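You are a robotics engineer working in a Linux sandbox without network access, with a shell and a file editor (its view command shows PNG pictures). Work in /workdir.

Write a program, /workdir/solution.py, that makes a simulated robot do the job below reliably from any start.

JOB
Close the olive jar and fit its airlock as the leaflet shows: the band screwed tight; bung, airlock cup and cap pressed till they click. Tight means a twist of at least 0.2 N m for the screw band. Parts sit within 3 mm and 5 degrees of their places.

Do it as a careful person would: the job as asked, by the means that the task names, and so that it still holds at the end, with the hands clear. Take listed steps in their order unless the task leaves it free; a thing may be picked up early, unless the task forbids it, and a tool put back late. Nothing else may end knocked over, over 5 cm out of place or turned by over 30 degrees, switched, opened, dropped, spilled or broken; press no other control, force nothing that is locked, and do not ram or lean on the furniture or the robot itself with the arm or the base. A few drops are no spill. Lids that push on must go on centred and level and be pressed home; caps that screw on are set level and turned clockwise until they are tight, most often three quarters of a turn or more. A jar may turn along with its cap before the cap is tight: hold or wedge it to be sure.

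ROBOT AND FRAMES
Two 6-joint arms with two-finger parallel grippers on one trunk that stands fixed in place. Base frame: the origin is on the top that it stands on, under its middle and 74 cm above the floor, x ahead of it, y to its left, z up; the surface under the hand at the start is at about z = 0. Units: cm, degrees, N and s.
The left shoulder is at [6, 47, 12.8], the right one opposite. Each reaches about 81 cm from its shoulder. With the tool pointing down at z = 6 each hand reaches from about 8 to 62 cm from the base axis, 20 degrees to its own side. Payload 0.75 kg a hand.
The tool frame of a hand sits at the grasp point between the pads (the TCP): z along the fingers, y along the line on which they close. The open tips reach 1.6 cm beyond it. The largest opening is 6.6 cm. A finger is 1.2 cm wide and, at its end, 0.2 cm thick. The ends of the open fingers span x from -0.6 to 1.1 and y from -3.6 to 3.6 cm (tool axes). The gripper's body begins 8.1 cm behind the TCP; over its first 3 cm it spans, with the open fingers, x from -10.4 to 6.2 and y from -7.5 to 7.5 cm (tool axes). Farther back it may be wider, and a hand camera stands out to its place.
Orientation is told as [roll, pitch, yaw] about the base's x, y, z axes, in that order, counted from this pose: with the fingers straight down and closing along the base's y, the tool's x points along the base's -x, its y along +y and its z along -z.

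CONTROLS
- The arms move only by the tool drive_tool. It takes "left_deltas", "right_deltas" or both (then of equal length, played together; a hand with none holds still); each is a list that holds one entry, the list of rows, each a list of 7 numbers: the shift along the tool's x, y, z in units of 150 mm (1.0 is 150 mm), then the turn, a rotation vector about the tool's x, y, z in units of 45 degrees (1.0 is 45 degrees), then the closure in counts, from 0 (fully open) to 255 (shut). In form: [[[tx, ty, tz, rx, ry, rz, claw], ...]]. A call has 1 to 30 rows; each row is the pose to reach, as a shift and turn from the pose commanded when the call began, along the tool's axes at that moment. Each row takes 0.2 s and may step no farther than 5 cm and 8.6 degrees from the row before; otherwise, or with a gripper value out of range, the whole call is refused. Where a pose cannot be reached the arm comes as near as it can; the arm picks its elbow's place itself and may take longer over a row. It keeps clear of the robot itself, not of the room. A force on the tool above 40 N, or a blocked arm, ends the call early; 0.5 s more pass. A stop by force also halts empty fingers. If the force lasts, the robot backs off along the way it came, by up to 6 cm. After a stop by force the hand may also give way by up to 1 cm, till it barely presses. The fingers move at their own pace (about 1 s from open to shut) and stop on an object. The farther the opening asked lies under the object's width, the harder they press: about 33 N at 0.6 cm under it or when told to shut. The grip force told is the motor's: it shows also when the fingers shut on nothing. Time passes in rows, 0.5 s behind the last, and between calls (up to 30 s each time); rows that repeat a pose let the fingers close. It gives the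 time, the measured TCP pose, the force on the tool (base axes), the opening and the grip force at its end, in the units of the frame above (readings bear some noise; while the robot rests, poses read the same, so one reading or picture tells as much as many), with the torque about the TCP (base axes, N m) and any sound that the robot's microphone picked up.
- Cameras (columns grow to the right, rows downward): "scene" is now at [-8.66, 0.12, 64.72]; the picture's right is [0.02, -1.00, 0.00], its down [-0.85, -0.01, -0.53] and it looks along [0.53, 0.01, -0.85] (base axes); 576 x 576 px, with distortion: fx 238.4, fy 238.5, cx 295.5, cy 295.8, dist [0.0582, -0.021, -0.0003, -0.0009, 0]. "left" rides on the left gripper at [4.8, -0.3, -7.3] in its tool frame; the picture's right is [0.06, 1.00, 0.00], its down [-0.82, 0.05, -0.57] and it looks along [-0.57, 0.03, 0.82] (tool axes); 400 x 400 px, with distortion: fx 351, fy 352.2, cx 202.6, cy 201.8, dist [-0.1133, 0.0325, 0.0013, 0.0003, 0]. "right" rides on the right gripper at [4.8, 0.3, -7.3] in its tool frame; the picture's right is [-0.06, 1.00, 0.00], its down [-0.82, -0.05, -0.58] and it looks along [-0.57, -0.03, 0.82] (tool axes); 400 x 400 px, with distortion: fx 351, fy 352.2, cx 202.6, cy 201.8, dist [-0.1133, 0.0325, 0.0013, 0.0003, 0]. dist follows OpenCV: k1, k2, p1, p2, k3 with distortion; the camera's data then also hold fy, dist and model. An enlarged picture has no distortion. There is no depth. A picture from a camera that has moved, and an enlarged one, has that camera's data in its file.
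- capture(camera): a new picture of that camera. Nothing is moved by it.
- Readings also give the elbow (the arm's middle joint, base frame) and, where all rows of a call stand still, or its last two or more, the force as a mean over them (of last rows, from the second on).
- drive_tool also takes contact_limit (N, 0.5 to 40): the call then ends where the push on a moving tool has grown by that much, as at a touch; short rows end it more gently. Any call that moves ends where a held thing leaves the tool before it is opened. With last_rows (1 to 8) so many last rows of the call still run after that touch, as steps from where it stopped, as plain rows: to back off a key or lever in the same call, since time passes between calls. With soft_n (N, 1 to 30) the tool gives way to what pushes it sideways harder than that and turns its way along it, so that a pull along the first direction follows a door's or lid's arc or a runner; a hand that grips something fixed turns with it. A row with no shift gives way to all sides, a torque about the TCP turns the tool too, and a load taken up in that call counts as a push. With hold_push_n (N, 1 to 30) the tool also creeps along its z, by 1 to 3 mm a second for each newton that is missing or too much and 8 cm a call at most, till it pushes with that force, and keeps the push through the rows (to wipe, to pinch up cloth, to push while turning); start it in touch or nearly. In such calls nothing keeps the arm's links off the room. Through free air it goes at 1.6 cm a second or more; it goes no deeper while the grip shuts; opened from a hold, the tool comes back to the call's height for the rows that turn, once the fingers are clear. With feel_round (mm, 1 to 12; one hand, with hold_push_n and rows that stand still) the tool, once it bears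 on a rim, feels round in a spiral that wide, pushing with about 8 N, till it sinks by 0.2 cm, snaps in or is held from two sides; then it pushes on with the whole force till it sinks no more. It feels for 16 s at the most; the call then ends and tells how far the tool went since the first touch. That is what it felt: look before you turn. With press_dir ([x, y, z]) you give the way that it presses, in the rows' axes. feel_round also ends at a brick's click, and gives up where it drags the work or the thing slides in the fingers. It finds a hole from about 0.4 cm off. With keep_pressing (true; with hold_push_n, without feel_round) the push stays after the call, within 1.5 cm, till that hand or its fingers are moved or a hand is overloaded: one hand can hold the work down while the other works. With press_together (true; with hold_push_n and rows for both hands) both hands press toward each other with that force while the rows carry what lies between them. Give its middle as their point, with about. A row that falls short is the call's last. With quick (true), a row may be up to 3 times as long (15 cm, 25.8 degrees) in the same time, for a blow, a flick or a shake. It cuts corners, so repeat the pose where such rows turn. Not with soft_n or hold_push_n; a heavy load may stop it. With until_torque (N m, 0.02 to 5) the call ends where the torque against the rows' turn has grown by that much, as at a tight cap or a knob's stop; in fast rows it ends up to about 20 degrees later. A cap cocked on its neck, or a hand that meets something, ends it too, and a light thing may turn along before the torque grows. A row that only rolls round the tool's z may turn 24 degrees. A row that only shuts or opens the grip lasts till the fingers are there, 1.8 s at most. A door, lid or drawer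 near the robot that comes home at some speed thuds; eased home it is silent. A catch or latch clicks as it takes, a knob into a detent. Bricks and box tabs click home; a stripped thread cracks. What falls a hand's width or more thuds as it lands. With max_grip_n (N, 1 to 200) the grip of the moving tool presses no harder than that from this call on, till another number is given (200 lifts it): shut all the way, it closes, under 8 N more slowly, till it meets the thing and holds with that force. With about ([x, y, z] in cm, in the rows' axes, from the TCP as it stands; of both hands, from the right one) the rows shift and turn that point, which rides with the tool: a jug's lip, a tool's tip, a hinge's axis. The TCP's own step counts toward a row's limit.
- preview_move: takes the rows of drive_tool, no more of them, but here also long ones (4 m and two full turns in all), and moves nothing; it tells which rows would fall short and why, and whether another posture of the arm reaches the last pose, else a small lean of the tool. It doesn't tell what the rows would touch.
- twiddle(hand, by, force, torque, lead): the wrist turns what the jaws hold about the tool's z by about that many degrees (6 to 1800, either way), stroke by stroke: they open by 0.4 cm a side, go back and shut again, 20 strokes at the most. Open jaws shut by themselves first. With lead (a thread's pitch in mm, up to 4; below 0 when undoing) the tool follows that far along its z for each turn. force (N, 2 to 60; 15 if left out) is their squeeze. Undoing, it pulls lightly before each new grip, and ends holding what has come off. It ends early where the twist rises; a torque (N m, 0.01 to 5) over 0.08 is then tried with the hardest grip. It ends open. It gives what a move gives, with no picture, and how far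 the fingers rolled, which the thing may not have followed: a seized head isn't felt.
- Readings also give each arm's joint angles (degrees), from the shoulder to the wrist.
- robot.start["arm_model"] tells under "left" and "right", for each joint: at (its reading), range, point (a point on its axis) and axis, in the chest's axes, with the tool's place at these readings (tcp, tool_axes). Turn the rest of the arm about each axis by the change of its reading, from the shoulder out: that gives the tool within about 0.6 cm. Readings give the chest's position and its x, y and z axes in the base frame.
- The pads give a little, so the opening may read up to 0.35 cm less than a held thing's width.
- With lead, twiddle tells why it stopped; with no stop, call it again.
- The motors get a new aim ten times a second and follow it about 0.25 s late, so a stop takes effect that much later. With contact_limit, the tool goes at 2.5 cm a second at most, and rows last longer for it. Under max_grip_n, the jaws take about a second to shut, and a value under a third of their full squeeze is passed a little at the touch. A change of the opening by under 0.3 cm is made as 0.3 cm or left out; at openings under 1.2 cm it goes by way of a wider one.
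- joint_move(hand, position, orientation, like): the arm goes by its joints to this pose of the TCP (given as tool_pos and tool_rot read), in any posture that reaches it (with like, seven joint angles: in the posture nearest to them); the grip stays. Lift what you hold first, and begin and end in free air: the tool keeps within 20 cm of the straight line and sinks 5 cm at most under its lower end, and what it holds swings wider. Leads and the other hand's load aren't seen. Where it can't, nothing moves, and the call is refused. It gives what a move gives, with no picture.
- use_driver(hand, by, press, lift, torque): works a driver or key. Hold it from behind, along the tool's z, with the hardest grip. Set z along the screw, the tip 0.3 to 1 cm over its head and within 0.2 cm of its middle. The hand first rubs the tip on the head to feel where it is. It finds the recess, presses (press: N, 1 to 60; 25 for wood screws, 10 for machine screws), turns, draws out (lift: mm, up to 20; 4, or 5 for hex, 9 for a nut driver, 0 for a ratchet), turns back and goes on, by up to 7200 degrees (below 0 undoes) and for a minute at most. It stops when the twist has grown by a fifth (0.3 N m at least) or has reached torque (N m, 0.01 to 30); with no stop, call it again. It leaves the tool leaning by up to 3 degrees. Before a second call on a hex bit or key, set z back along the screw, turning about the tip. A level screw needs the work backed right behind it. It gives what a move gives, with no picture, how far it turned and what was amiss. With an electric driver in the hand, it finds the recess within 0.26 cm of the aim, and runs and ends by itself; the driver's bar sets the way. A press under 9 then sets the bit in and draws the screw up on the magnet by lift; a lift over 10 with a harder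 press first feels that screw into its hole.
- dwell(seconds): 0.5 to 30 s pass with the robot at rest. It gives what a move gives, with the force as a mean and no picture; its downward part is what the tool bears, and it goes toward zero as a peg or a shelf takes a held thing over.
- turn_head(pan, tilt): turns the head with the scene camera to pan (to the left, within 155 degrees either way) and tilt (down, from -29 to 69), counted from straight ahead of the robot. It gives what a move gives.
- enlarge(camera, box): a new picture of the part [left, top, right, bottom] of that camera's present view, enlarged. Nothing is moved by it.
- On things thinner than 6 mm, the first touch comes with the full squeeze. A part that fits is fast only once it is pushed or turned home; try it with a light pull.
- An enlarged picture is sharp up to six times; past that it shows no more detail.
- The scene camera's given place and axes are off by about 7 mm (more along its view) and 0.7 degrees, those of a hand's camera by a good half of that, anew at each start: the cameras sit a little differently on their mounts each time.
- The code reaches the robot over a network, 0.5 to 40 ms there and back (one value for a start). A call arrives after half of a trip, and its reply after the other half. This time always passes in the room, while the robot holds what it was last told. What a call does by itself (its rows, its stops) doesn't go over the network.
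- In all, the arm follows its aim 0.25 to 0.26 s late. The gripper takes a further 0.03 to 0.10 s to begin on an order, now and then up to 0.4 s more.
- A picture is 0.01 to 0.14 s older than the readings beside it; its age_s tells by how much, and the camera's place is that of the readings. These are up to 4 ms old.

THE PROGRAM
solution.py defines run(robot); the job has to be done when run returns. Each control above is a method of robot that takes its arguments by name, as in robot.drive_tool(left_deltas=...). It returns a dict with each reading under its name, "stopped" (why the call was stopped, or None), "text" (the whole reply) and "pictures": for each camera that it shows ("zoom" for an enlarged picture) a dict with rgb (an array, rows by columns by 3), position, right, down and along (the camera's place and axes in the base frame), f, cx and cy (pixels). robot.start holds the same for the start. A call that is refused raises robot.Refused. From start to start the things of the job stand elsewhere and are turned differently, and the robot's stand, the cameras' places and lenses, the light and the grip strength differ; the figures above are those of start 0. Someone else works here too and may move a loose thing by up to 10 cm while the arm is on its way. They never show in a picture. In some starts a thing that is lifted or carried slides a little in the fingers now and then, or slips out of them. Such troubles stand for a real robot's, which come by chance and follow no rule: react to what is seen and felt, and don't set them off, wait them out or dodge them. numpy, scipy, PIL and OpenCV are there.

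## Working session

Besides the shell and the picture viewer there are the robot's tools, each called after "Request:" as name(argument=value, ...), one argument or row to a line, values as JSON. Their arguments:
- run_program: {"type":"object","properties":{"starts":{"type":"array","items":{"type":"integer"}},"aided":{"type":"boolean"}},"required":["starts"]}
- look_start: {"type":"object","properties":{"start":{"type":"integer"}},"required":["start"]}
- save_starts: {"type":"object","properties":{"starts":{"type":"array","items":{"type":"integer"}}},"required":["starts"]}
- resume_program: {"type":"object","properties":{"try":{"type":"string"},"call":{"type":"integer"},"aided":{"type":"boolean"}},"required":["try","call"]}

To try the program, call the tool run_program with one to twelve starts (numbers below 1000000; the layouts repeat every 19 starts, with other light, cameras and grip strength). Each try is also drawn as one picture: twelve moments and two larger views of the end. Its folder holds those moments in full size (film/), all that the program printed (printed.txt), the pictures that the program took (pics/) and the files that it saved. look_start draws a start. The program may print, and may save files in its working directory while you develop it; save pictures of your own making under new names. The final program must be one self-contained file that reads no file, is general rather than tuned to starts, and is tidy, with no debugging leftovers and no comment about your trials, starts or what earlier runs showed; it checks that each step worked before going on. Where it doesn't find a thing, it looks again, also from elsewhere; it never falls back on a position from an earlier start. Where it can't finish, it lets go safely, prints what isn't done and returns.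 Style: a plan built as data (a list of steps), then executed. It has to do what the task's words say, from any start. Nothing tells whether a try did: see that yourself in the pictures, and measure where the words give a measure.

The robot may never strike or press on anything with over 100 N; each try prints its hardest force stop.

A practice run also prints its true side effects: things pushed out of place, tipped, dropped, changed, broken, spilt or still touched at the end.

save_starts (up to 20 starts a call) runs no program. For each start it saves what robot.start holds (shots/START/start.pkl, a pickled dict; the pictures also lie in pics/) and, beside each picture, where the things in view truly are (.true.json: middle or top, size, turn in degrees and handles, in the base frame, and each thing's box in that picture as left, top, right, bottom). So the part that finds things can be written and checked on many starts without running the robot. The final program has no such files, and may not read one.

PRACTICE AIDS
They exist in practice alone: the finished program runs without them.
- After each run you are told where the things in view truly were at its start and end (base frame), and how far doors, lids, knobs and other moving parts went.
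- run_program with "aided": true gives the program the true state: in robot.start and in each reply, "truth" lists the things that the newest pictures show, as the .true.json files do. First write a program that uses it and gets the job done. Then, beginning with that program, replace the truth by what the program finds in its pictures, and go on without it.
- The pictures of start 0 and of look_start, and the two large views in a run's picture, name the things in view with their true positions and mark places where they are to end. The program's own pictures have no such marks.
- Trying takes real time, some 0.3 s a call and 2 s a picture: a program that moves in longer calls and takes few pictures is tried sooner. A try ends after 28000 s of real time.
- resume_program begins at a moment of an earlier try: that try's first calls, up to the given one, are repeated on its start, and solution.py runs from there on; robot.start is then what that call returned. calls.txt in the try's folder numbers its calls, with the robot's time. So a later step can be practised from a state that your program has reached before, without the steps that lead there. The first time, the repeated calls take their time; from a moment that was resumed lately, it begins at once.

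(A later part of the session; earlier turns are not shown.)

```bash
cd /workdir; ls; wc -l src/*.py dev/*.py; cat src/a_head.py src/b_parts.py
```

```text
__pycache__
dev
m1.png
m2.png
pics
runs
shots
solution.py
src
start0
    72 src/a_head.py
    47 src/b_parts.py
   390 src/c_vision.py
   121 src/d_chart.py
   268 src/e_arm.py
    94 src/f_room.py
    59 src/g_plan.py
   420 src/h_job.py
    94 dev/dbg.py
    19 dev/e1.py
    16 dev/e10.py
    25 dev/e2.py
    35 dev/e3.py
    35 dev/e4.py
    18 dev/e5.py
    35 dev/e6.py
    57 dev/e7.py
    45 dev/e8.py
    51 dev/e9.py
     5 dev/ed.py
    29 dev/env.py
    16 dev/feas.py
     5 dev/full.py
    72 dev/lib0.py
    10 dev/mont.py
    38 dev/prof.py
    12 dev/sh.py
    36 dev/sim.py
    26 dev/t1.py
     8 dev/t10.py
     7 dev/t11.py
    15 dev/t12.py
     7 dev/t13.py
    11 dev/t14.py
    22 dev/t15.py
    10 dev/t16.py
     7 dev/t17.py
    10 dev/t18.py
    16 dev/t19.py
     8 dev/t2.py
    26 dev/t3.py
    27 dev/t4.py
    13 dev/t5.py
    16 dev/t6.py
    10 dev/t7.py
    10 dev/t8.py
    22 dev/t9.py
  2395 total
"""Close the olive jar and fit its airlock, in the order of the leaflet.

Every part is a surface of revolution.  Its pose is found by fitting the edges of its model to a
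picture.  The hand's camera sees the held part and its seat at once, so the errors of the arm's
readings drop out of the alignment.  Units: cm, degrees, N.
"""
from copy import copy
from dataclasses import dataclass, field, replace
from functools import cache
from itertools import islice

import cv2
import numpy as np
from scipy.ndimage import map_coordinates
from scipy.spatial.transform import Rotation

UP = np.array([0.0, 0.0, 1.0])


# ---------------------------------------------------------------- geometry

def unit(v):
    v = np.asarray(v, float)
    return v / np.maximum(np.linalg.norm(v, axis=-1, keepdims=True), 1e-12)


def turn(vector):
    """Rotation matrix of a rotation vector in degrees."""
    return Rotation.from_rotvec(np.radians(vector)).as_matrix()


def turn_vector(matrix):
    return np.degrees(Rotation.from_matrix(matrix).as_rotvec())


def angle(a, b):
    return float(np.degrees(np.arctan2(np.linalg.norm(np.cross(a, b)), np.dot(a, b))))


def swing(a, b):
    """Smallest rotation vector that takes direction a to direction b."""
    return unit(np.cross(a, b)) * angle(a, b)


def heading(degrees):
    return np.array([np.cos(np.radians(degrees)), np.sin(np.radians(degrees)), 0.0])


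def slanted(slant, azimuth):
    """The direction so many degrees from upright, towards an azimuth."""
    return np.cos(np.radians(slant)) * UP + np.sin(np.radians(slant)) * heading(azimuth)


def bearing(v):
    return float(np.degrees(np.arctan2(v[1], v[0])))


def flat(v):
    return np.asarray(v, float) * (1, 1, 0)


def sideways(v):
    return float(np.hypot(v[0], v[1]))


def spread(points, reach):
    return np.vstack([points + step for step in np.vstack([np.eye(3), -np.eye(3)]) * reach])


def ramp(x, low, high):
    return np.clip((x - low) / (high - low), 0.0, 1.0)

# ---------------------------------------------------------------- the parts

@dataclass(frozen=True)
class Shape:
    """A part as it looks."""
    profile: tuple              # closed and counter-clockwise, as (radius, height)
    tint: tuple                 # logs against the table: red over green, blue over green, least brightness
    rests: tuple = (0,)         # slants of its axis with which it can rest on a level top, the usual one first

    @property
    def radius(self):
        return max(r for r, _ in self.profile)

    @property
    def height(self):
        return max(z for _, z in self.profile)

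    def foot_height(self, slant):
        """How high its foot is when it touches a level top at that slant."""
        return max(r * np.sin(np.radians(slant)) - z * np.cos(np.radians(slant)) for r, z in self.profile)


SHAPES = {
    "glass": Shape(((0, 0), (5.3, 0), (5.75, 0.5), (5.75, 11.3), (4.9, 12.9), (2.6, 14.2), (2.6, 16.5), (0, 16.5)),
                   (-0.13, 0.1, -1.6)),
    "jar": Shape(((2.27, 16.49), (2.6, 16.49), (2.6, 16.5), (2.27, 16.5)), (-0.13, 0.33, -0.35)),
    "weight": Shape(((0, 0), (1.95, 0), (2.1, 0.15), (2.1, 0.9), (0.7, 0.9), (0.7, 1.7), (0.9, 1.86), (0.9, 2.5),
                     (0.75, 2.65), (0, 2.65)),
                    (-0.42, 0.76, -1.6), (0, 127, 180)),
    "seal": Shape(((1.88, 0), (2.08, 0), (2.18, 0.1), (2.18, 0.6), (2.6, 0.6), (2.6, 0.8), (1.88, 0.8)),
                  (0.55, -0.55, -1.6), (0, 180)),
    "lid": Shape(((0.95, 0), (1.7, 0), (1.82, 0.12), (1.82, 0.6), (2.6, 0.6), (2.6, 0.78), (1.29, 0.78), (1.29, 2.2),
                  (1.05, 2.2), (0.95, 2.1)),
                 (-0.13, 0.28, -1.6), (0, 133, 180)),
    "band": Shape(((2.72, 0), (3.0, 0), (3.0, 1.68), (2.88, 1.8), (2.2, 1.8), (2.2, 1.61), (2.72, 1.61)),
                  (0.18, -0.8, -1.6), (0, 90, 180)),
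    "bung": Shape(((0.48, 0), (0.8, 0), (0.92, 0.2), (0.92, 1.2), (1.4, 1.2), (1.4, 2.5), (1.3, 2.6), (0.615, 2.6),
                   (0.48, 2.465)),
                  (1.05, 0.0, -1.6), (0, 64, 90, 180)),
    "cup": Shape(((0, 0), (0.32, 0), (0.44, 0.12), (0.44, 1.8), (1.72, 1.8), (1.8, 1.88), (1.8, 7.02), (1.67, 7.02),
                  (1.61, 6.96), (1.61, 2.0), (0, 2.0)),
                 (-0.21, 0.35, -1.6), (90, 180)),
    "float": Shape(((0.945, 0), (1.1, 0), (1.1, 3.27), (0.97, 3.4), (0, 3.4), (0, 3.2), (0.945, 3.2)),
                   (0.01, -0.98, -1.6), (0, 90, 180)),
    "cap": Shape(((1.85, 0), (2.09, 0), (2.09, 1.13), (2.02, 1.2), (0, 1.2), (0, 1.0), (1.85, 1.0)),
                 (-0.98, -0.45, -1.6), (0, 90, 180)),
}
```

```bash
cd /workdir; cat src/c_vision.py src/d_chart.py
```

```text
# ---------------------------------------------------------------- vision

class View:
    """A picture with its camera; white is the table's log colour as this camera sees it."""

    def __init__(self, picture, white=(0.18, -0.38, 5.4)):
        self.rgb = np.asarray(picture["rgb"])
        self.eye = np.array(picture["position"], float)
        u, _, v = np.linalg.svd(np.column_stack([picture[k] for k in ("right", "down", "along")]))
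        self.axes = u @ v
        self.focal = np.array([picture["f"], picture.get("fy", picture["f"])], float)
        self.centre = np.array([picture["cx"], picture["cy"]], float)
        self.lens = np.array(picture.get("dist", np.zeros(5)), float)
        self.size = np.array(self.rgb.shape[1::-1])
        self.white = np.array(white)
        self.fingers = []

    def project(self, points):
        local = (np.asarray(points, float) - self.eye) @ self.axes
        xy = local[..., :2] / np.maximum(local[..., 2:], 0.1)
        x, y = xy[..., 0], xy[..., 1]
        k1, k2, p1, p2, _ = self.lens
        r2 = np.minimum(x * x + y * y, 3.0)
        gain = 1 + k1 * r2 + k2 * r2 * r2
        bent = np.stack([x * gain + 2 * p1 * x * y + p2 * (r2 + 2 * x * x),
                         y * gain + 2 * p2 * x * y + p1 * (r2 + 2 * y * y)], -1)
        return bent * self.focal + self.centre

    def rays(self, pixels):
        xy = (np.asarray(pixels, float).reshape(-1, 1, 2) - self.centre) / self.focal
        xy = cv2.undistortPoints(xy, np.eye(3), self.lens).reshape(-1, 2)
        return unit(np.column_stack([xy, np.ones(len(xy))]) @ self.axes.T)

    def on_level(self, pixels, height):
        rays = self.rays(pixels)
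        return self.eye + rays * ((height - self.eye[2]) / np.minimum(rays[:, 2:], -1e-3))

    def scale(self, point):
        """Pixels to the cm at a point."""
        return self.focal[0] / max((point - self.eye) @ self.axes[:, 2], 0.1)

    def inside(self, pixels, margin=0.0):
        return np.all((pixels >= margin) & (pixels <= self.size - 1 - margin), axis=-1)

    def around(self, points):
        """The piece of the view that holds the points."""
        pixels = np.clip(self.project(points), 0, self.size - 1).astype(int)
        low, high = np.maximum(pixels.min(0) - 8, 0), pixels.max(0) + 8
        piece = copy(self)
        piece.rgb, piece.centre = self.rgb[low[1]:high[1], low[0]:high[0]], self.centre - low
        piece.size = np.array(piece.rgb.shape[1::-1])
        piece.fingers = [(*plane, outline - np.float32(low)) for *plane, outline in self.fingers]
        return piece

    def logs(self, blur):
        return np.log(cv2.GaussianBlur(self.rgb.astype(np.float32), (0, 0), blur) + 6.0)

    def likeness(self, logs, tint):
        """How much each pixel looks like a tint (None: like the black fingers), from 0 to 1."""
        if tint is None:
            return 1.0 - ramp(logs.max(-1), 4.45, 5.0)
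        chroma = logs[..., ::2] - logs[..., 1:2] - self.white[:2]
        strength, way = np.hypot(*tint[:2]), unit(tint[:2])
        along, across = chroma @ way / strength, chroma @ (way[1], -way[0])
        width = 0.06 + 0.2 * strength * np.maximum(along, 1.0)
        return (ramp(along, 0.25, 0.6) * (1 - ramp(along, 2.0, 2.6)) * np.exp(-(across / width) ** 4 / 2)
                * ramp(logs.max(-1) - self.white[2], tint[2] - 0.4, tint[2]))

    def behind_fingers(self, points):
        hidden = np.zeros(len(points), bool)
        for normal, offset, outline in self.fingers:
            pixels = self.project(points)
            covered = [cv2.pointPolygonTest(outline, (float(u), float(v)), True) > -4 for u, v in pixels]
            hidden |= np.array(covered, bool) & (points @ normal > offset)
        return hidden


@dataclass
class Edges:
    """Samples along a model's visible edges; side tells on which side of the picture's normal a tint lies."""
    points: np.ndarray
    tangents: np.ndarray
    tints: list
    side: np.ndarray

    def keep(self, mask):
        return Edges(self.points[mask], self.tangents[mask], self.tints, self.side[:, mask])

    def in_picture(self, view):
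        pixels = view.project(self.points)
        along = unit(view.project(self.points + 0.01 * self.tangents) - pixels)
        return pixels, np.column_stack([along[:, 1], -along[:, 0]])


@dataclass
class Body:
    """Parts stacked on one axis, as (name, height of its foot), and where they stand."""
    parts: tuple
    pos: np.ndarray
    axis: np.ndarray = field(default_factory=UP.copy)
    support: float = 0.0

    def at(self, height):
        return self.pos + height * self.axis

    @property
    def span(self):
        heights = [z + foot for name, foot in self.parts for _, z in SHAPES[name].profile]
        return min(heights), max(heights)

    @property
    def middle(self):
        return self.at(np.mean(self.span))

    @property
    def radius(self):
        return max(SHAPES[name].radius for name, _ in self.parts)

    @property
    def slant(self):
        return angle(UP, self.axis)

    @property
    def name(self):
        return self.parts[-1][0]

    @property
    def upset(self):
        """Whether it lies otherwise than usual."""
        return abs(self.slant - SHAPES[self.parts[0][0]].rests[0]) > 20.0

    def frame(self):
        return turn(swing(UP, self.axis)) if self.axis[2] > -0.999 else np.diag([1.0, -1.0, -1.0])

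    def moved(self, shift=0.0, rotation=np.eye(3), about=None):
        about = self.middle if about is None else about
        return replace(self, pos=about + rotation @ (self.pos - about) + shift, axis=rotation @ self.axis)

    def hull(self):
        ring = np.array([heading(a) for a in range(0, 360, 30)]) @ self.frame().T * self.radius
        return np.vstack([ring + self.at(z) for z in self.span])

    def faces(self):
        """Rows of r, z, dr, dz and the part's number, one for each cone or ring of the surface."""
        rows = []
        for number, (name, foot) in enumerate(self.parts):
            corners = np.array(SHAPES[name].profile, float) + (0, foot)
            steps = np.roll(corners, -1, 0) - corners
            rows += [(*c, *s, number) for c, s in zip(corners, steps) if c[0] + abs(s[0]) > 0]
        return np.array(rows)

    def cast(self, eye, rays):
        """Distance to the first hit of each ray, and the number of the part hit (-1: none)."""
        frame = self.frame()
        o, d = (eye - self.pos) @ frame, rays @ frame
        r, z, dr, dz, number = self.faces().T
        dx, dy, dh = d[:, :1], d[:, 1:2], d[:, 2:]
        level = np.abs(dz) < 1e-6
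        slope = dr / np.where(level, 1.0, dz)
        r0, r1 = r + slope * (o[2] - z), slope * dh
        a, b, c = dx * dx + dy * dy - r1 * r1, o[0] * dx + o[1] * dy - r0 * r1, o[0] ** 2 + o[1] ** 2 - r0 * r0
        with np.errstate(all="ignore"):
            root = np.sqrt(b * b - a * c)
            t = np.where(level, (z - o[2]) / dh, np.array([(-b - root) / a, (-b + root) / a]))
            share = np.where(level, (np.hypot(o[0] + t * dx, o[1] + t * dy) - r) / dr, (o[2] + t * dh - z) / dz)
            t = np.where((share >= 0) & (share <= 1) & (t > 0), t, np.inf).min(0)
        nearest = t.min(1)
        return nearest, np.where(np.isfinite(nearest), number[t.argmin(1)], -1)

    def edges(self, view, others=(), margin=3):
        """Creases and contours that the view shows."""
        frame, scale = self.frame(), view.scale(self.middle)
        eye = (view.eye - self.pos) @ frame
        pitch = max(0.05 * self.radius, 1.5 / scale)
        points, tangents = [], []
        faces = self.faces()
        for r, z, dr, dz, _ in faces:
            if r > 0:
                a = np.linspace(0, 2 * np.pi, int(2 * np.pi * r / pitch) + 6, endpoint=False)
                points.append(np.column_stack([r * np.cos(a), r * np.sin(a), np.full(len(a), z)]))
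                tangents.append(np.column_stack([-np.sin(a), np.cos(a), 0 * a]))
            cosine = (r + dr / dz * (eye[2] - z)) / max(np.hypot(*eye[:2]), 1e-6) if abs(dz) > 1e-6 else 2.0
            count = int(np.hypot(dr, dz) / pitch)
            if abs(cosine) < 1 and count:
                share = (np.arange(count)[:, None] + 0.5) / count
                for sign in (1, -1):
                    out = heading(bearing(eye) + sign * np.degrees(np.arccos(cosine)))
                    points.append((r + share * dr) * out + (z + share * dz) * UP)
                    tangents.append(np.tile(unit(dr * out + dz * UP), (count, 1)))
        points, tangents = np.vstack(points) @ frame.T + self.pos, np.vstack(tangents) @ frame.T
        distance = np.linalg.norm(points - view.eye, axis=1)
        across = unit(np.cross(tangents, points - view.eye)) * 0.004
        seen = np.maximum(*(self.cast(view.eye, unit(points + s * across - view.eye))[0] for s in (1, -1)))
        keep = (seen > distance - 0.05) & view.inside(view.project(points), margin)
        points, tangents, across, distance = points[keep], tangents[keep], across[keep] * 15, distance[keep]
        keep = ~view.behind_fingers(points)
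        for other in others:
            for s in (1, -1):
                keep &= other.cast(view.eye, unit(points + s * across - view.eye))[0] > distance
        edges = Edges(points[keep], tangents[keep], [SHAPES[name].tint for name, _ in self.parts],
                      np.zeros((len(self.parts), keep.sum())))
        if keep.any():
            pixels, normals = edges.in_picture(view)
            for s in (1, -1):
                hit = self.cast(view.eye, view.rays(pixels + s * normals * 0.05 * scale))[1]
                edges.side += s * (hit == np.arange(len(self.parts))[:, None])
        return edges


@dataclass
class Fingers:
    """The outline of the two open finger ends, as a model to be fitted like a body."""
    pos: np.ndarray
    axes: np.ndarray
    opening: float
    support: float = 0.0
    radius: float = 1.5

    @property
    def middle(self):
        return self.pos + FINGER_TIP * self.axes[:, 2]

    def moved(self, shift=0.0, rotation=np.eye(3)):
        return replace(self, pos=self.middle + rotation @ (self.pos - self.middle) + shift, axes=rotation @ self.axes)

    def corner(self, side, x, outer, back):
        """A point on a finger's long edge, so far back from the tip."""
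        y = self.opening / 2 + outer * (0.2 + 0.27 * back)
        return self.pos + self.axes @ (x * (0.5 + 0.21 * back), side * y, FINGER_TIP - back)

    def edges(self, view, others=(), margin=3):
        points, tangents = [], []
        for side in (1, -1):
            chain = [self.corner(side, *c) for c in ((1, 1, 2), (1, 1, 0), (1, 0, 0), (-1, 0, 0), (-1, 0, 2.5))]
            for a, b in zip(chain, chain[1:]):
                count = int(np.linalg.norm(b - a) / 0.06)
                points.append(a + (b - a) * (np.arange(count)[:, None] + 0.5) / count)
                tangents.append(np.tile(side * unit(b - a), (count, 1)))
        edges = Edges(np.vstack(points), np.vstack(tangents), [None], np.ones((1, sum(map(len, points)))))
        return edges.keep(view.inside(view.project(edges.points), margin))

    def shadows(self, view):
        """For each finger: the half space behind its inner face, and its outline in the view."""
        result = []
        for side in (1, -1):
            corners = [self.corner(side, x, outer, back) for x in (1, -1) for outer in (0, 1) for back in (0, 5)]
            normal = side * self.axes[:, 1]
            outline = cv2.convexHull(view.project(np.array(corners)).astype(np.float32))
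            result.append((normal, self.pos @ normal + self.opening / 2 - 0.1, outline))
        return result


FINGER_TIP = 1.6


def search(view, model, reach, rise, others=()):
    """Slide the model by up to reach, and about rise in height, to where tints and edges agree best."""
    scale = view.scale(model.middle)
    edges = model.edges(view, margin=-reach * scale)
    if len(edges.points) < 10:
        return model
    shrink = min(1.0, 22.0 / (scale * min(model.radius, 2.0)))
    logs = cv2.resize(view.logs(0.5 / shrink), None, fx=shrink, fy=shrink, interpolation=cv2.INTER_LINEAR)
    free = np.ones(logs.shape[:2], np.uint8)
    for other in others:
        rays = view.rays((np.argwhere(free < 2)[:, ::-1] + 0.5) / shrink - 0.5)
        free &= (other.cast(view.eye, rays)[1] < 0).reshape(free.shape)
    free = cv2.erode(free, np.ones((5, 5), np.uint8), borderValue=0)
    span = int(reach * scale * shrink) + 2
    pad = 2 * span + 2

    def window(image, pixel):
        u, v = np.clip(np.round(pixel).astype(int) + pad - span, 0, np.array(image.shape[::-1]) - 2 * span - 1)
        return image[v:v + 2 * span + 1, u:u + 2 * span + 1]

    gx, gy = (cv2.Sobel(logs, cv2.CV_32F, *order, scale=1.0) for order in ((1, 0), (0, 1)))
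    slopes = [np.pad(free * (np.tanh(np.linalg.norm(gx * np.cos(a) + gy * np.sin(a), axis=2))
                             - 0.7 * np.tanh(np.linalg.norm(gy * np.cos(a) - gx * np.sin(a), axis=2))), pad)
              for a in np.arange(8) * np.pi / 8]
    tints = [np.pad(view.likeness(logs, tint), pad) for tint in edges.tints]
    free = np.pad(free, pad)
    ray = model.middle - view.eye
    down, right = np.mgrid[-span:span + 1, -span:span + 1] / (scale * shrink)
    depth = np.hypot(rise, 0.7 * reach)
    best, found = -np.inf, model
    count = int(depth / np.linalg.norm(ray) / 0.03) + 1
    for farther in np.linspace(-depth, depth, 2 * count + 1):
        pixels, normals = replace(edges, points=edges.points + farther * unit(ray)).in_picture(view)
        pixels = (pixels + 0.5) * shrink - 0.5
        way = np.round(np.arctan2(normals[:, 1], normals[:, 0]) / np.pi * 8).astype(int) % 8
        score, seen = np.zeros((2, *down.shape))
        for i, pixel in enumerate(pixels):
            score += 0.6 * window(slopes[way[i]], pixel)
            seen += window(free, pixel)
            for tint, side in zip(tints, edges.side[:, i]):
                if side:
                    step = 1.5 * side * normals[i]
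                    score += (window(tint, pixel + step) - window(tint, pixel - step)) * window(free, pixel)
        higher = right * view.axes[2, 0] + down * view.axes[2, 1] + farther * unit(ray)[2]
        score /= 0.75 * seen + 0.25 * len(pixels)
        score -= 0.04 * ((right ** 2 + down ** 2) / reach ** 2 + (farther / depth) ** 2 + (higher / rise) ** 2)
        v, u = np.unravel_index(score.argmax(), score.shape)
        if score[v, u] > best:
            best = score[v, u]
            pixel = view.project(model.middle) + np.array([u - span, v - span]) / shrink
            found = model.moved(view.eye + view.rays(pixel)[0] * (np.linalg.norm(ray) + farther) - model.middle)
    return found


def nearest_edges(view, logs, edges, width):
    """For each sample: the offset along its normal to the best edge, and how far to trust it."""
    pixels, normals = edges.in_picture(view)
    steps = np.arange(-2 * width - 2.5, 2 * width + 2.6, 0.5)
    grid = pixels[:, None] + steps[:, None] * normals[:, None]
    strip = np.stack([map_coordinates(logs[..., c], (grid[..., 1], grid[..., 0]), order=1, mode="nearest")
                      for c in range(3)], -1)
    contrast = np.linalg.norm(strip[:, 4:] - strip[:, :-4], axis=2)
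    slope = np.linalg.norm(np.exp(strip[:, 4:]) - np.exp(strip[:, :-4]), axis=2)
    strength = contrast / (contrast + 0.15)
    for tint, side in zip(edges.tints, edges.side):
        like = view.likeness(strip, tint)
        like = np.pad(like, ((0, 0), (4, 4)), mode="edge")
        strength += 0.7 * np.maximum(side[:, None] * (like[:, 12:] - like[:, :-12]), 0) * ramp(contrast, 0.03, 0.1)
    peak = np.zeros_like(slope, bool)
    peak[:, 1:-1] = (slope[:, 1:-1] >= slope[:, :-2]) & (slope[:, 1:-1] > slope[:, 2:])
    steps = steps[2:-2]
    merit = peak * strength * np.exp(-0.5 * (steps / width) ** 2)
    rows, best = np.arange(len(pixels)), np.clip(merit.argmax(1), 1, len(steps) - 2)
    before, here, after = (slope[rows, best + k] for k in (-1, 0, 1))
    offset = steps[best] + np.clip(0.25 * (before - after) / np.minimum(before - 2 * here + after, -1e-9), -0.5, 0.5)
    return offset, np.minimum(strength[rows, best], 1.0) * peak[rows, best] * ramp(contrast[rows, best], 0.03, 0.08)


def refine(view, model, lean, others=(), spread=1.0):
    """Fit the model's place, and its axis within about lean degrees, to the picture's edges."""
    fine = np.clip(view.scale(model.middle) / 45.0, 0.7, 1.6)
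    coarse = max(view.scale(model.middle) * min(model.radius, 2.0) / 14.0, 1.5 * fine)
    prior = np.diag(np.r_[[spread ** -2] * 3, [max(lean, 1e-3) ** -2] * 3])
    total, logs = np.zeros(6), view.logs(0.8 * fine)
    for width in np.r_[np.geomspace(coarse, 1.2 * fine, 7), [1.2 * fine] * 2]:
        edges = model.edges(view, others)
        if len(edges.points) < 10:
            return replace(model, support=0.0)
        offset, trust = nearest_edges(view, logs, edges, width)
        pixels, normals = edges.in_picture(view)
        pull = np.column_stack([((view.project(edges.points + 0.01 * e) - pixels) * normals).sum(1) / 0.01
                                for e in np.eye(3)])
        jacobian = np.column_stack([pull, np.radians(np.cross(edges.points - model.middle, pull))])
        step = np.zeros(6)
        for _ in range(5):
            weight = trust / (1 + ((offset - jacobian @ step) / (0.6 * width)) ** 2) / (2 * fine) ** 2
            step = np.linalg.solve(jacobian.T * weight @ jacobian + prior, jacobian.T * weight @ offset - prior @ total)
        total += step
        model = model.moved(step[:3], turn(step[3:]))
    outline = np.abs(edges.side).max(0) > 0
    hits = ramp(trust, 0.2, 0.6) * (np.abs(offset) < 1.5 * fine)
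    whole = np.abs(model.edges(view, margin=-1000).side).max(0).sum()
    return replace(model, support=float(hits[outline].sum() / max(outline.sum(), 0.25 * whole, 1)))


def fit(view, model, reach, rise, lean, others=()):
    guesses = (model, search(view, model, reach, rise, others))
    return max((refine(view, guess, lean, others, min(reach / 2, 1.0)) for guess in guesses), key=lambda m: m.support)


def fill(view, body, others=()):
    """How much of the top part's visible face has its tint."""
    corners = np.clip(view.project(body.hull()), 0, view.size - 1)
    pixels = np.stack(np.meshgrid(*np.linspace(corners.min(0), corners.max(0), 40).T), -1).reshape(-1, 2)
    rays = view.rays(pixels)
    distance, number = body.cast(view.eye, rays)
    seen = number == len(body.parts) - 1
    for other in others:
        seen &= other.cast(view.eye, rays)[0] > distance
    seen[seen] = ~view.behind_fingers(view.eye + rays[seen] * distance[seen, None])
    u, v = np.round(pixels[seen]).astype(int).T
    return float(view.likeness(view.logs(1.5)[v, u], SHAPES[body.name].tint).sum() / max(seen.sum(), 10))


def table_white(view):
    """Log colour of the wooden top, which fills most of the bright part of the view."""
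    logs = view.logs(1.5)[::4, ::4].reshape(-1, 3)
    grid = np.stack(np.meshgrid(*(np.arange(0, n, 4) for n in view.size)), -1).reshape(-1, 2)
    spots = view.on_level(grid, 0.0)
    top = (spots[:, 0] > 0) & (spots[:, 0] < 55) & (np.abs(spots[:, 1]) < 50) & (logs[:, 0] > 4.6)
    colour = np.column_stack([logs[:, ::2] - logs[:, 1:2], logs[:, 0]])
    top &= colour[:, 1] < -0.2
    return np.median(colour[top], axis=0) if top.sum() > 200 else view.white



# ---------------------------------------------------------------- finding things on the table

CELL = 0.25
TABLE = np.stack(np.meshgrid(np.arange(-14, 68, CELL), np.arange(-66, 66, CELL), 0.0, indexing="ij"), -1)[:, :, 0]
LEAFLET_WIDTH, LEAFLET_DEPTH, LEAFLET_HEIGHT = 42.0, 19.5, 27.0


def reshaped(mask, operation, radius):
    kernel = cv2.getStructuringElement(cv2.MORPH_ELLIPSE, (2 * int(radius / CELL) + 1,) * 2)
    return cv2.morphologyEx(mask.astype(np.uint8), operation, kernel) > 0


def patches(mask, least, most=np.inf):
    """The connected patches of a mask whose area lies in that range, the largest first."""
    labels = cv2.connectedComponents(mask.astype(np.uint8))[1]
    areas = np.bincount(labels.ravel()) * CELL ** 2
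    return [labels == k for k in np.argsort(-areas) if k and least < areas[k] < most]


class Chart:
    """The table top as one view shows it; bulk is what is neither wood nor small enough to be a part."""

    def __init__(self, view):
        self.view = view
        pixels = view.project(TABLE).astype(np.float32)
        self.seen = view.inside(pixels, 2) & ((TABLE - view.eye) @ view.axes[:, 2] > 5.0)
        self.logs = cv2.remap(view.logs(1.0), pixels, None, cv2.INTER_LINEAR)
        self.red, self.blue = np.moveaxis(self.logs[..., ::2] - self.logs[..., 1:2] - view.white[:2], -1, 0)
        self.light = self.logs[..., 0] - view.white[2]
        wood = self.seen & (np.abs(self.red) < 0.16) & (np.abs(self.blue) < 0.18) & (self.light > -0.5)
        self.wood = np.any(patches(reshaped(wood, cv2.MORPH_OPEN, 0.5), 60.0) + [np.zeros_like(wood)], axis=0)
        self.bulk = reshaped(~self.wood, cv2.MORPH_OPEN, 4.0)

    def lifted(self, point, height):
        """Where the view's ray to a point has that height."""
        eye = self.view.eye
        return eye + (point - eye) * (height - eye[2]) / (point[2] - eye[2])

    def resting(self, name, slant, azimuth, point):
        """The part resting on the table with its middle in the direction of a point."""
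        body = Body(((name, 0.0),), SHAPES[name].foot_height(slant) * UP, slanted(slant, azimuth))
        return body.moved(self.lifted(point, body.middle[2]) - body.middle)

    def identify(self, name, patch):
        """The attitude and place in which the part explains a patch best; its support tells how well."""
        point, near = TABLE[patch].mean(0), reshaped(patch, cv2.MORPH_DILATE, 3.0) & self.seen
        view = self.view.around(spread(self.lifted(point, 1.5)[None], 7.5))

        def overlap(body):
            covered = body.cast(view.eye, unit(TABLE[near] - view.eye))[1] >= 0
            return (covered & patch[near]).sum() / (covered | patch[near]).sum()

        found = []
        for slant in SHAPES[name].rests:
            lying = bool(slant % 180)
            guesses = [self.resting(name, slant, azimuth, point) for azimuth in range(0, 360, 30 if lying else 360)]
            for guess in sorted(guesses, key=overlap)[-4:]:
                if overlap(guess) > 0.3:
                    body = fit(view, guess, 1.2, 1.0, 10.0 if lying else 1.0)
                    merit = (body.support + overlap(body)) / 2 - 0.06 * guess.upset
                    found.append(replace(self.resting(name, slant, bearing(body.axis), body.middle), support=merit))
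            if any(body.support > 0.85 for body in found):
                break
        return max(found, key=lambda body: body.support, default=None)

    def parts(self, names, jar, top):
        """All that may be one of the named parts, leaving out the jar's neck and what is on it up to a height."""
        free = ~self.bulk
        for height in np.linspace(14.5, top, 10):
            middle = self.lifted(jar.at(height), 0.0)
            free &= np.linalg.norm(TABLE - middle, axis=2) > 2.6 * self.view.eye[2] / (self.view.eye[2] - height)
        found = []
        for name in names:
            like = (self.view.likeness(self.logs, SHAPES[name].tint) > 0.5) & free
            found += [self.identify(name, patch) for patch in patches(reshaped(like, cv2.MORPH_CLOSE, 0.5), 3.0, 60.0)[:3]]
        return [body for body in found if body and body.support > 0.68]

    def jars(self):
        """All that may be the jar: patches of dark olives, with the outline of its glass round them."""
        olives = self.seen & (self.light < -0.55) & (np.abs(self.blue) < 0.25) & (np.abs(self.red + 0.13) < 0.17)
        found = []
        for patch in patches(reshaped(reshaped(olives, cv2.MORPH_CLOSE, 1.0), cv2.MORPH_OPEN, 3.0), 50.0, 400.0):
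            if self.seen[reshaped(patch, cv2.MORPH_DILATE, 2.0)].all() and np.median(self.red[patch]) < -0.05:
                guess = Body((("glass", 0.0),), flat(self.lifted(TABLE[patch].mean(0), 9.0)))
                glass = fit(self.view.around(spread(guess.hull(), 5.0)), guess, 3.5, 1.5, 0.1)
                found.append(Body((("jar", 0.0),), flat(self.lifted(glass.at(16.5), 16.5)), support=glass.support))
        return found

    def holder(self):
        """The wooden block, told by its dark hole, as a column."""
        for patch in patches(self.seen & (self.light < -0.6), 0.3, 3.0):
            ring = reshaped(patch, cv2.MORPH_DILATE, 1.75) & ~reshaped(patch, cv2.MORPH_DILATE, 0.75)
            if self.wood[ring].mean() > 0.85 and np.median(self.red[ring]) > 0.03:
                return [(*self.lifted(TABLE[patch].mean(0), 2.2)[:2], 4.6, 2.2)]
        return []

    def leaflet(self):
        """The tent of white card behind its front edge, as columns."""
        paper = self.bulk & self.seen & (self.blue > 0.12) & (self.light > -0.35)
        for patch in patches(reshaped(reshaped(paper, cv2.MORPH_CLOSE, 2.0), cv2.MORPH_OPEN, 3.0), 100.0)[:1]:
            hull = cv2.approxPolyDP(cv2.convexHull(np.float32(TABLE[patch][:, :2])), 1.0, True)[:, 0]
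            corners = np.column_stack([hull, np.zeros(len(hull))])
            sides = np.roll(corners, -1, 0) - corners
            front = np.argmax((np.cross(UP, sides) * unit(flat(corners - self.view.eye))).sum(1))
            middle, along = corners[front] + sides[front] / 2, unit(sides[front])
            half = max(LEAFLET_WIDTH - np.linalg.norm(sides[front]) / 2 - 3.0, LEAFLET_WIDTH / 2)
            return [(*(middle + a * along + share * LEAFLET_DEPTH * np.cross(UP, along))[:2], 1.5,
                     LEAFLET_HEIGHT * min(1.15 - abs(2 * share - 1), 1.0))
                    for a in np.linspace(-half, half, 20) for share in np.linspace(0.05, 0.95, 7)]
        return []


def sorted_out(candidates):
    """The best candidate for each part, no two of them in one place."""
    things = {}
    for body in sorted(candidates, key=lambda body: -body.support):
        if all(np.linalg.norm(body.middle - other.middle) > 2.5 for other in things.values()):
            things.setdefault(body.name, body)
    return things
```

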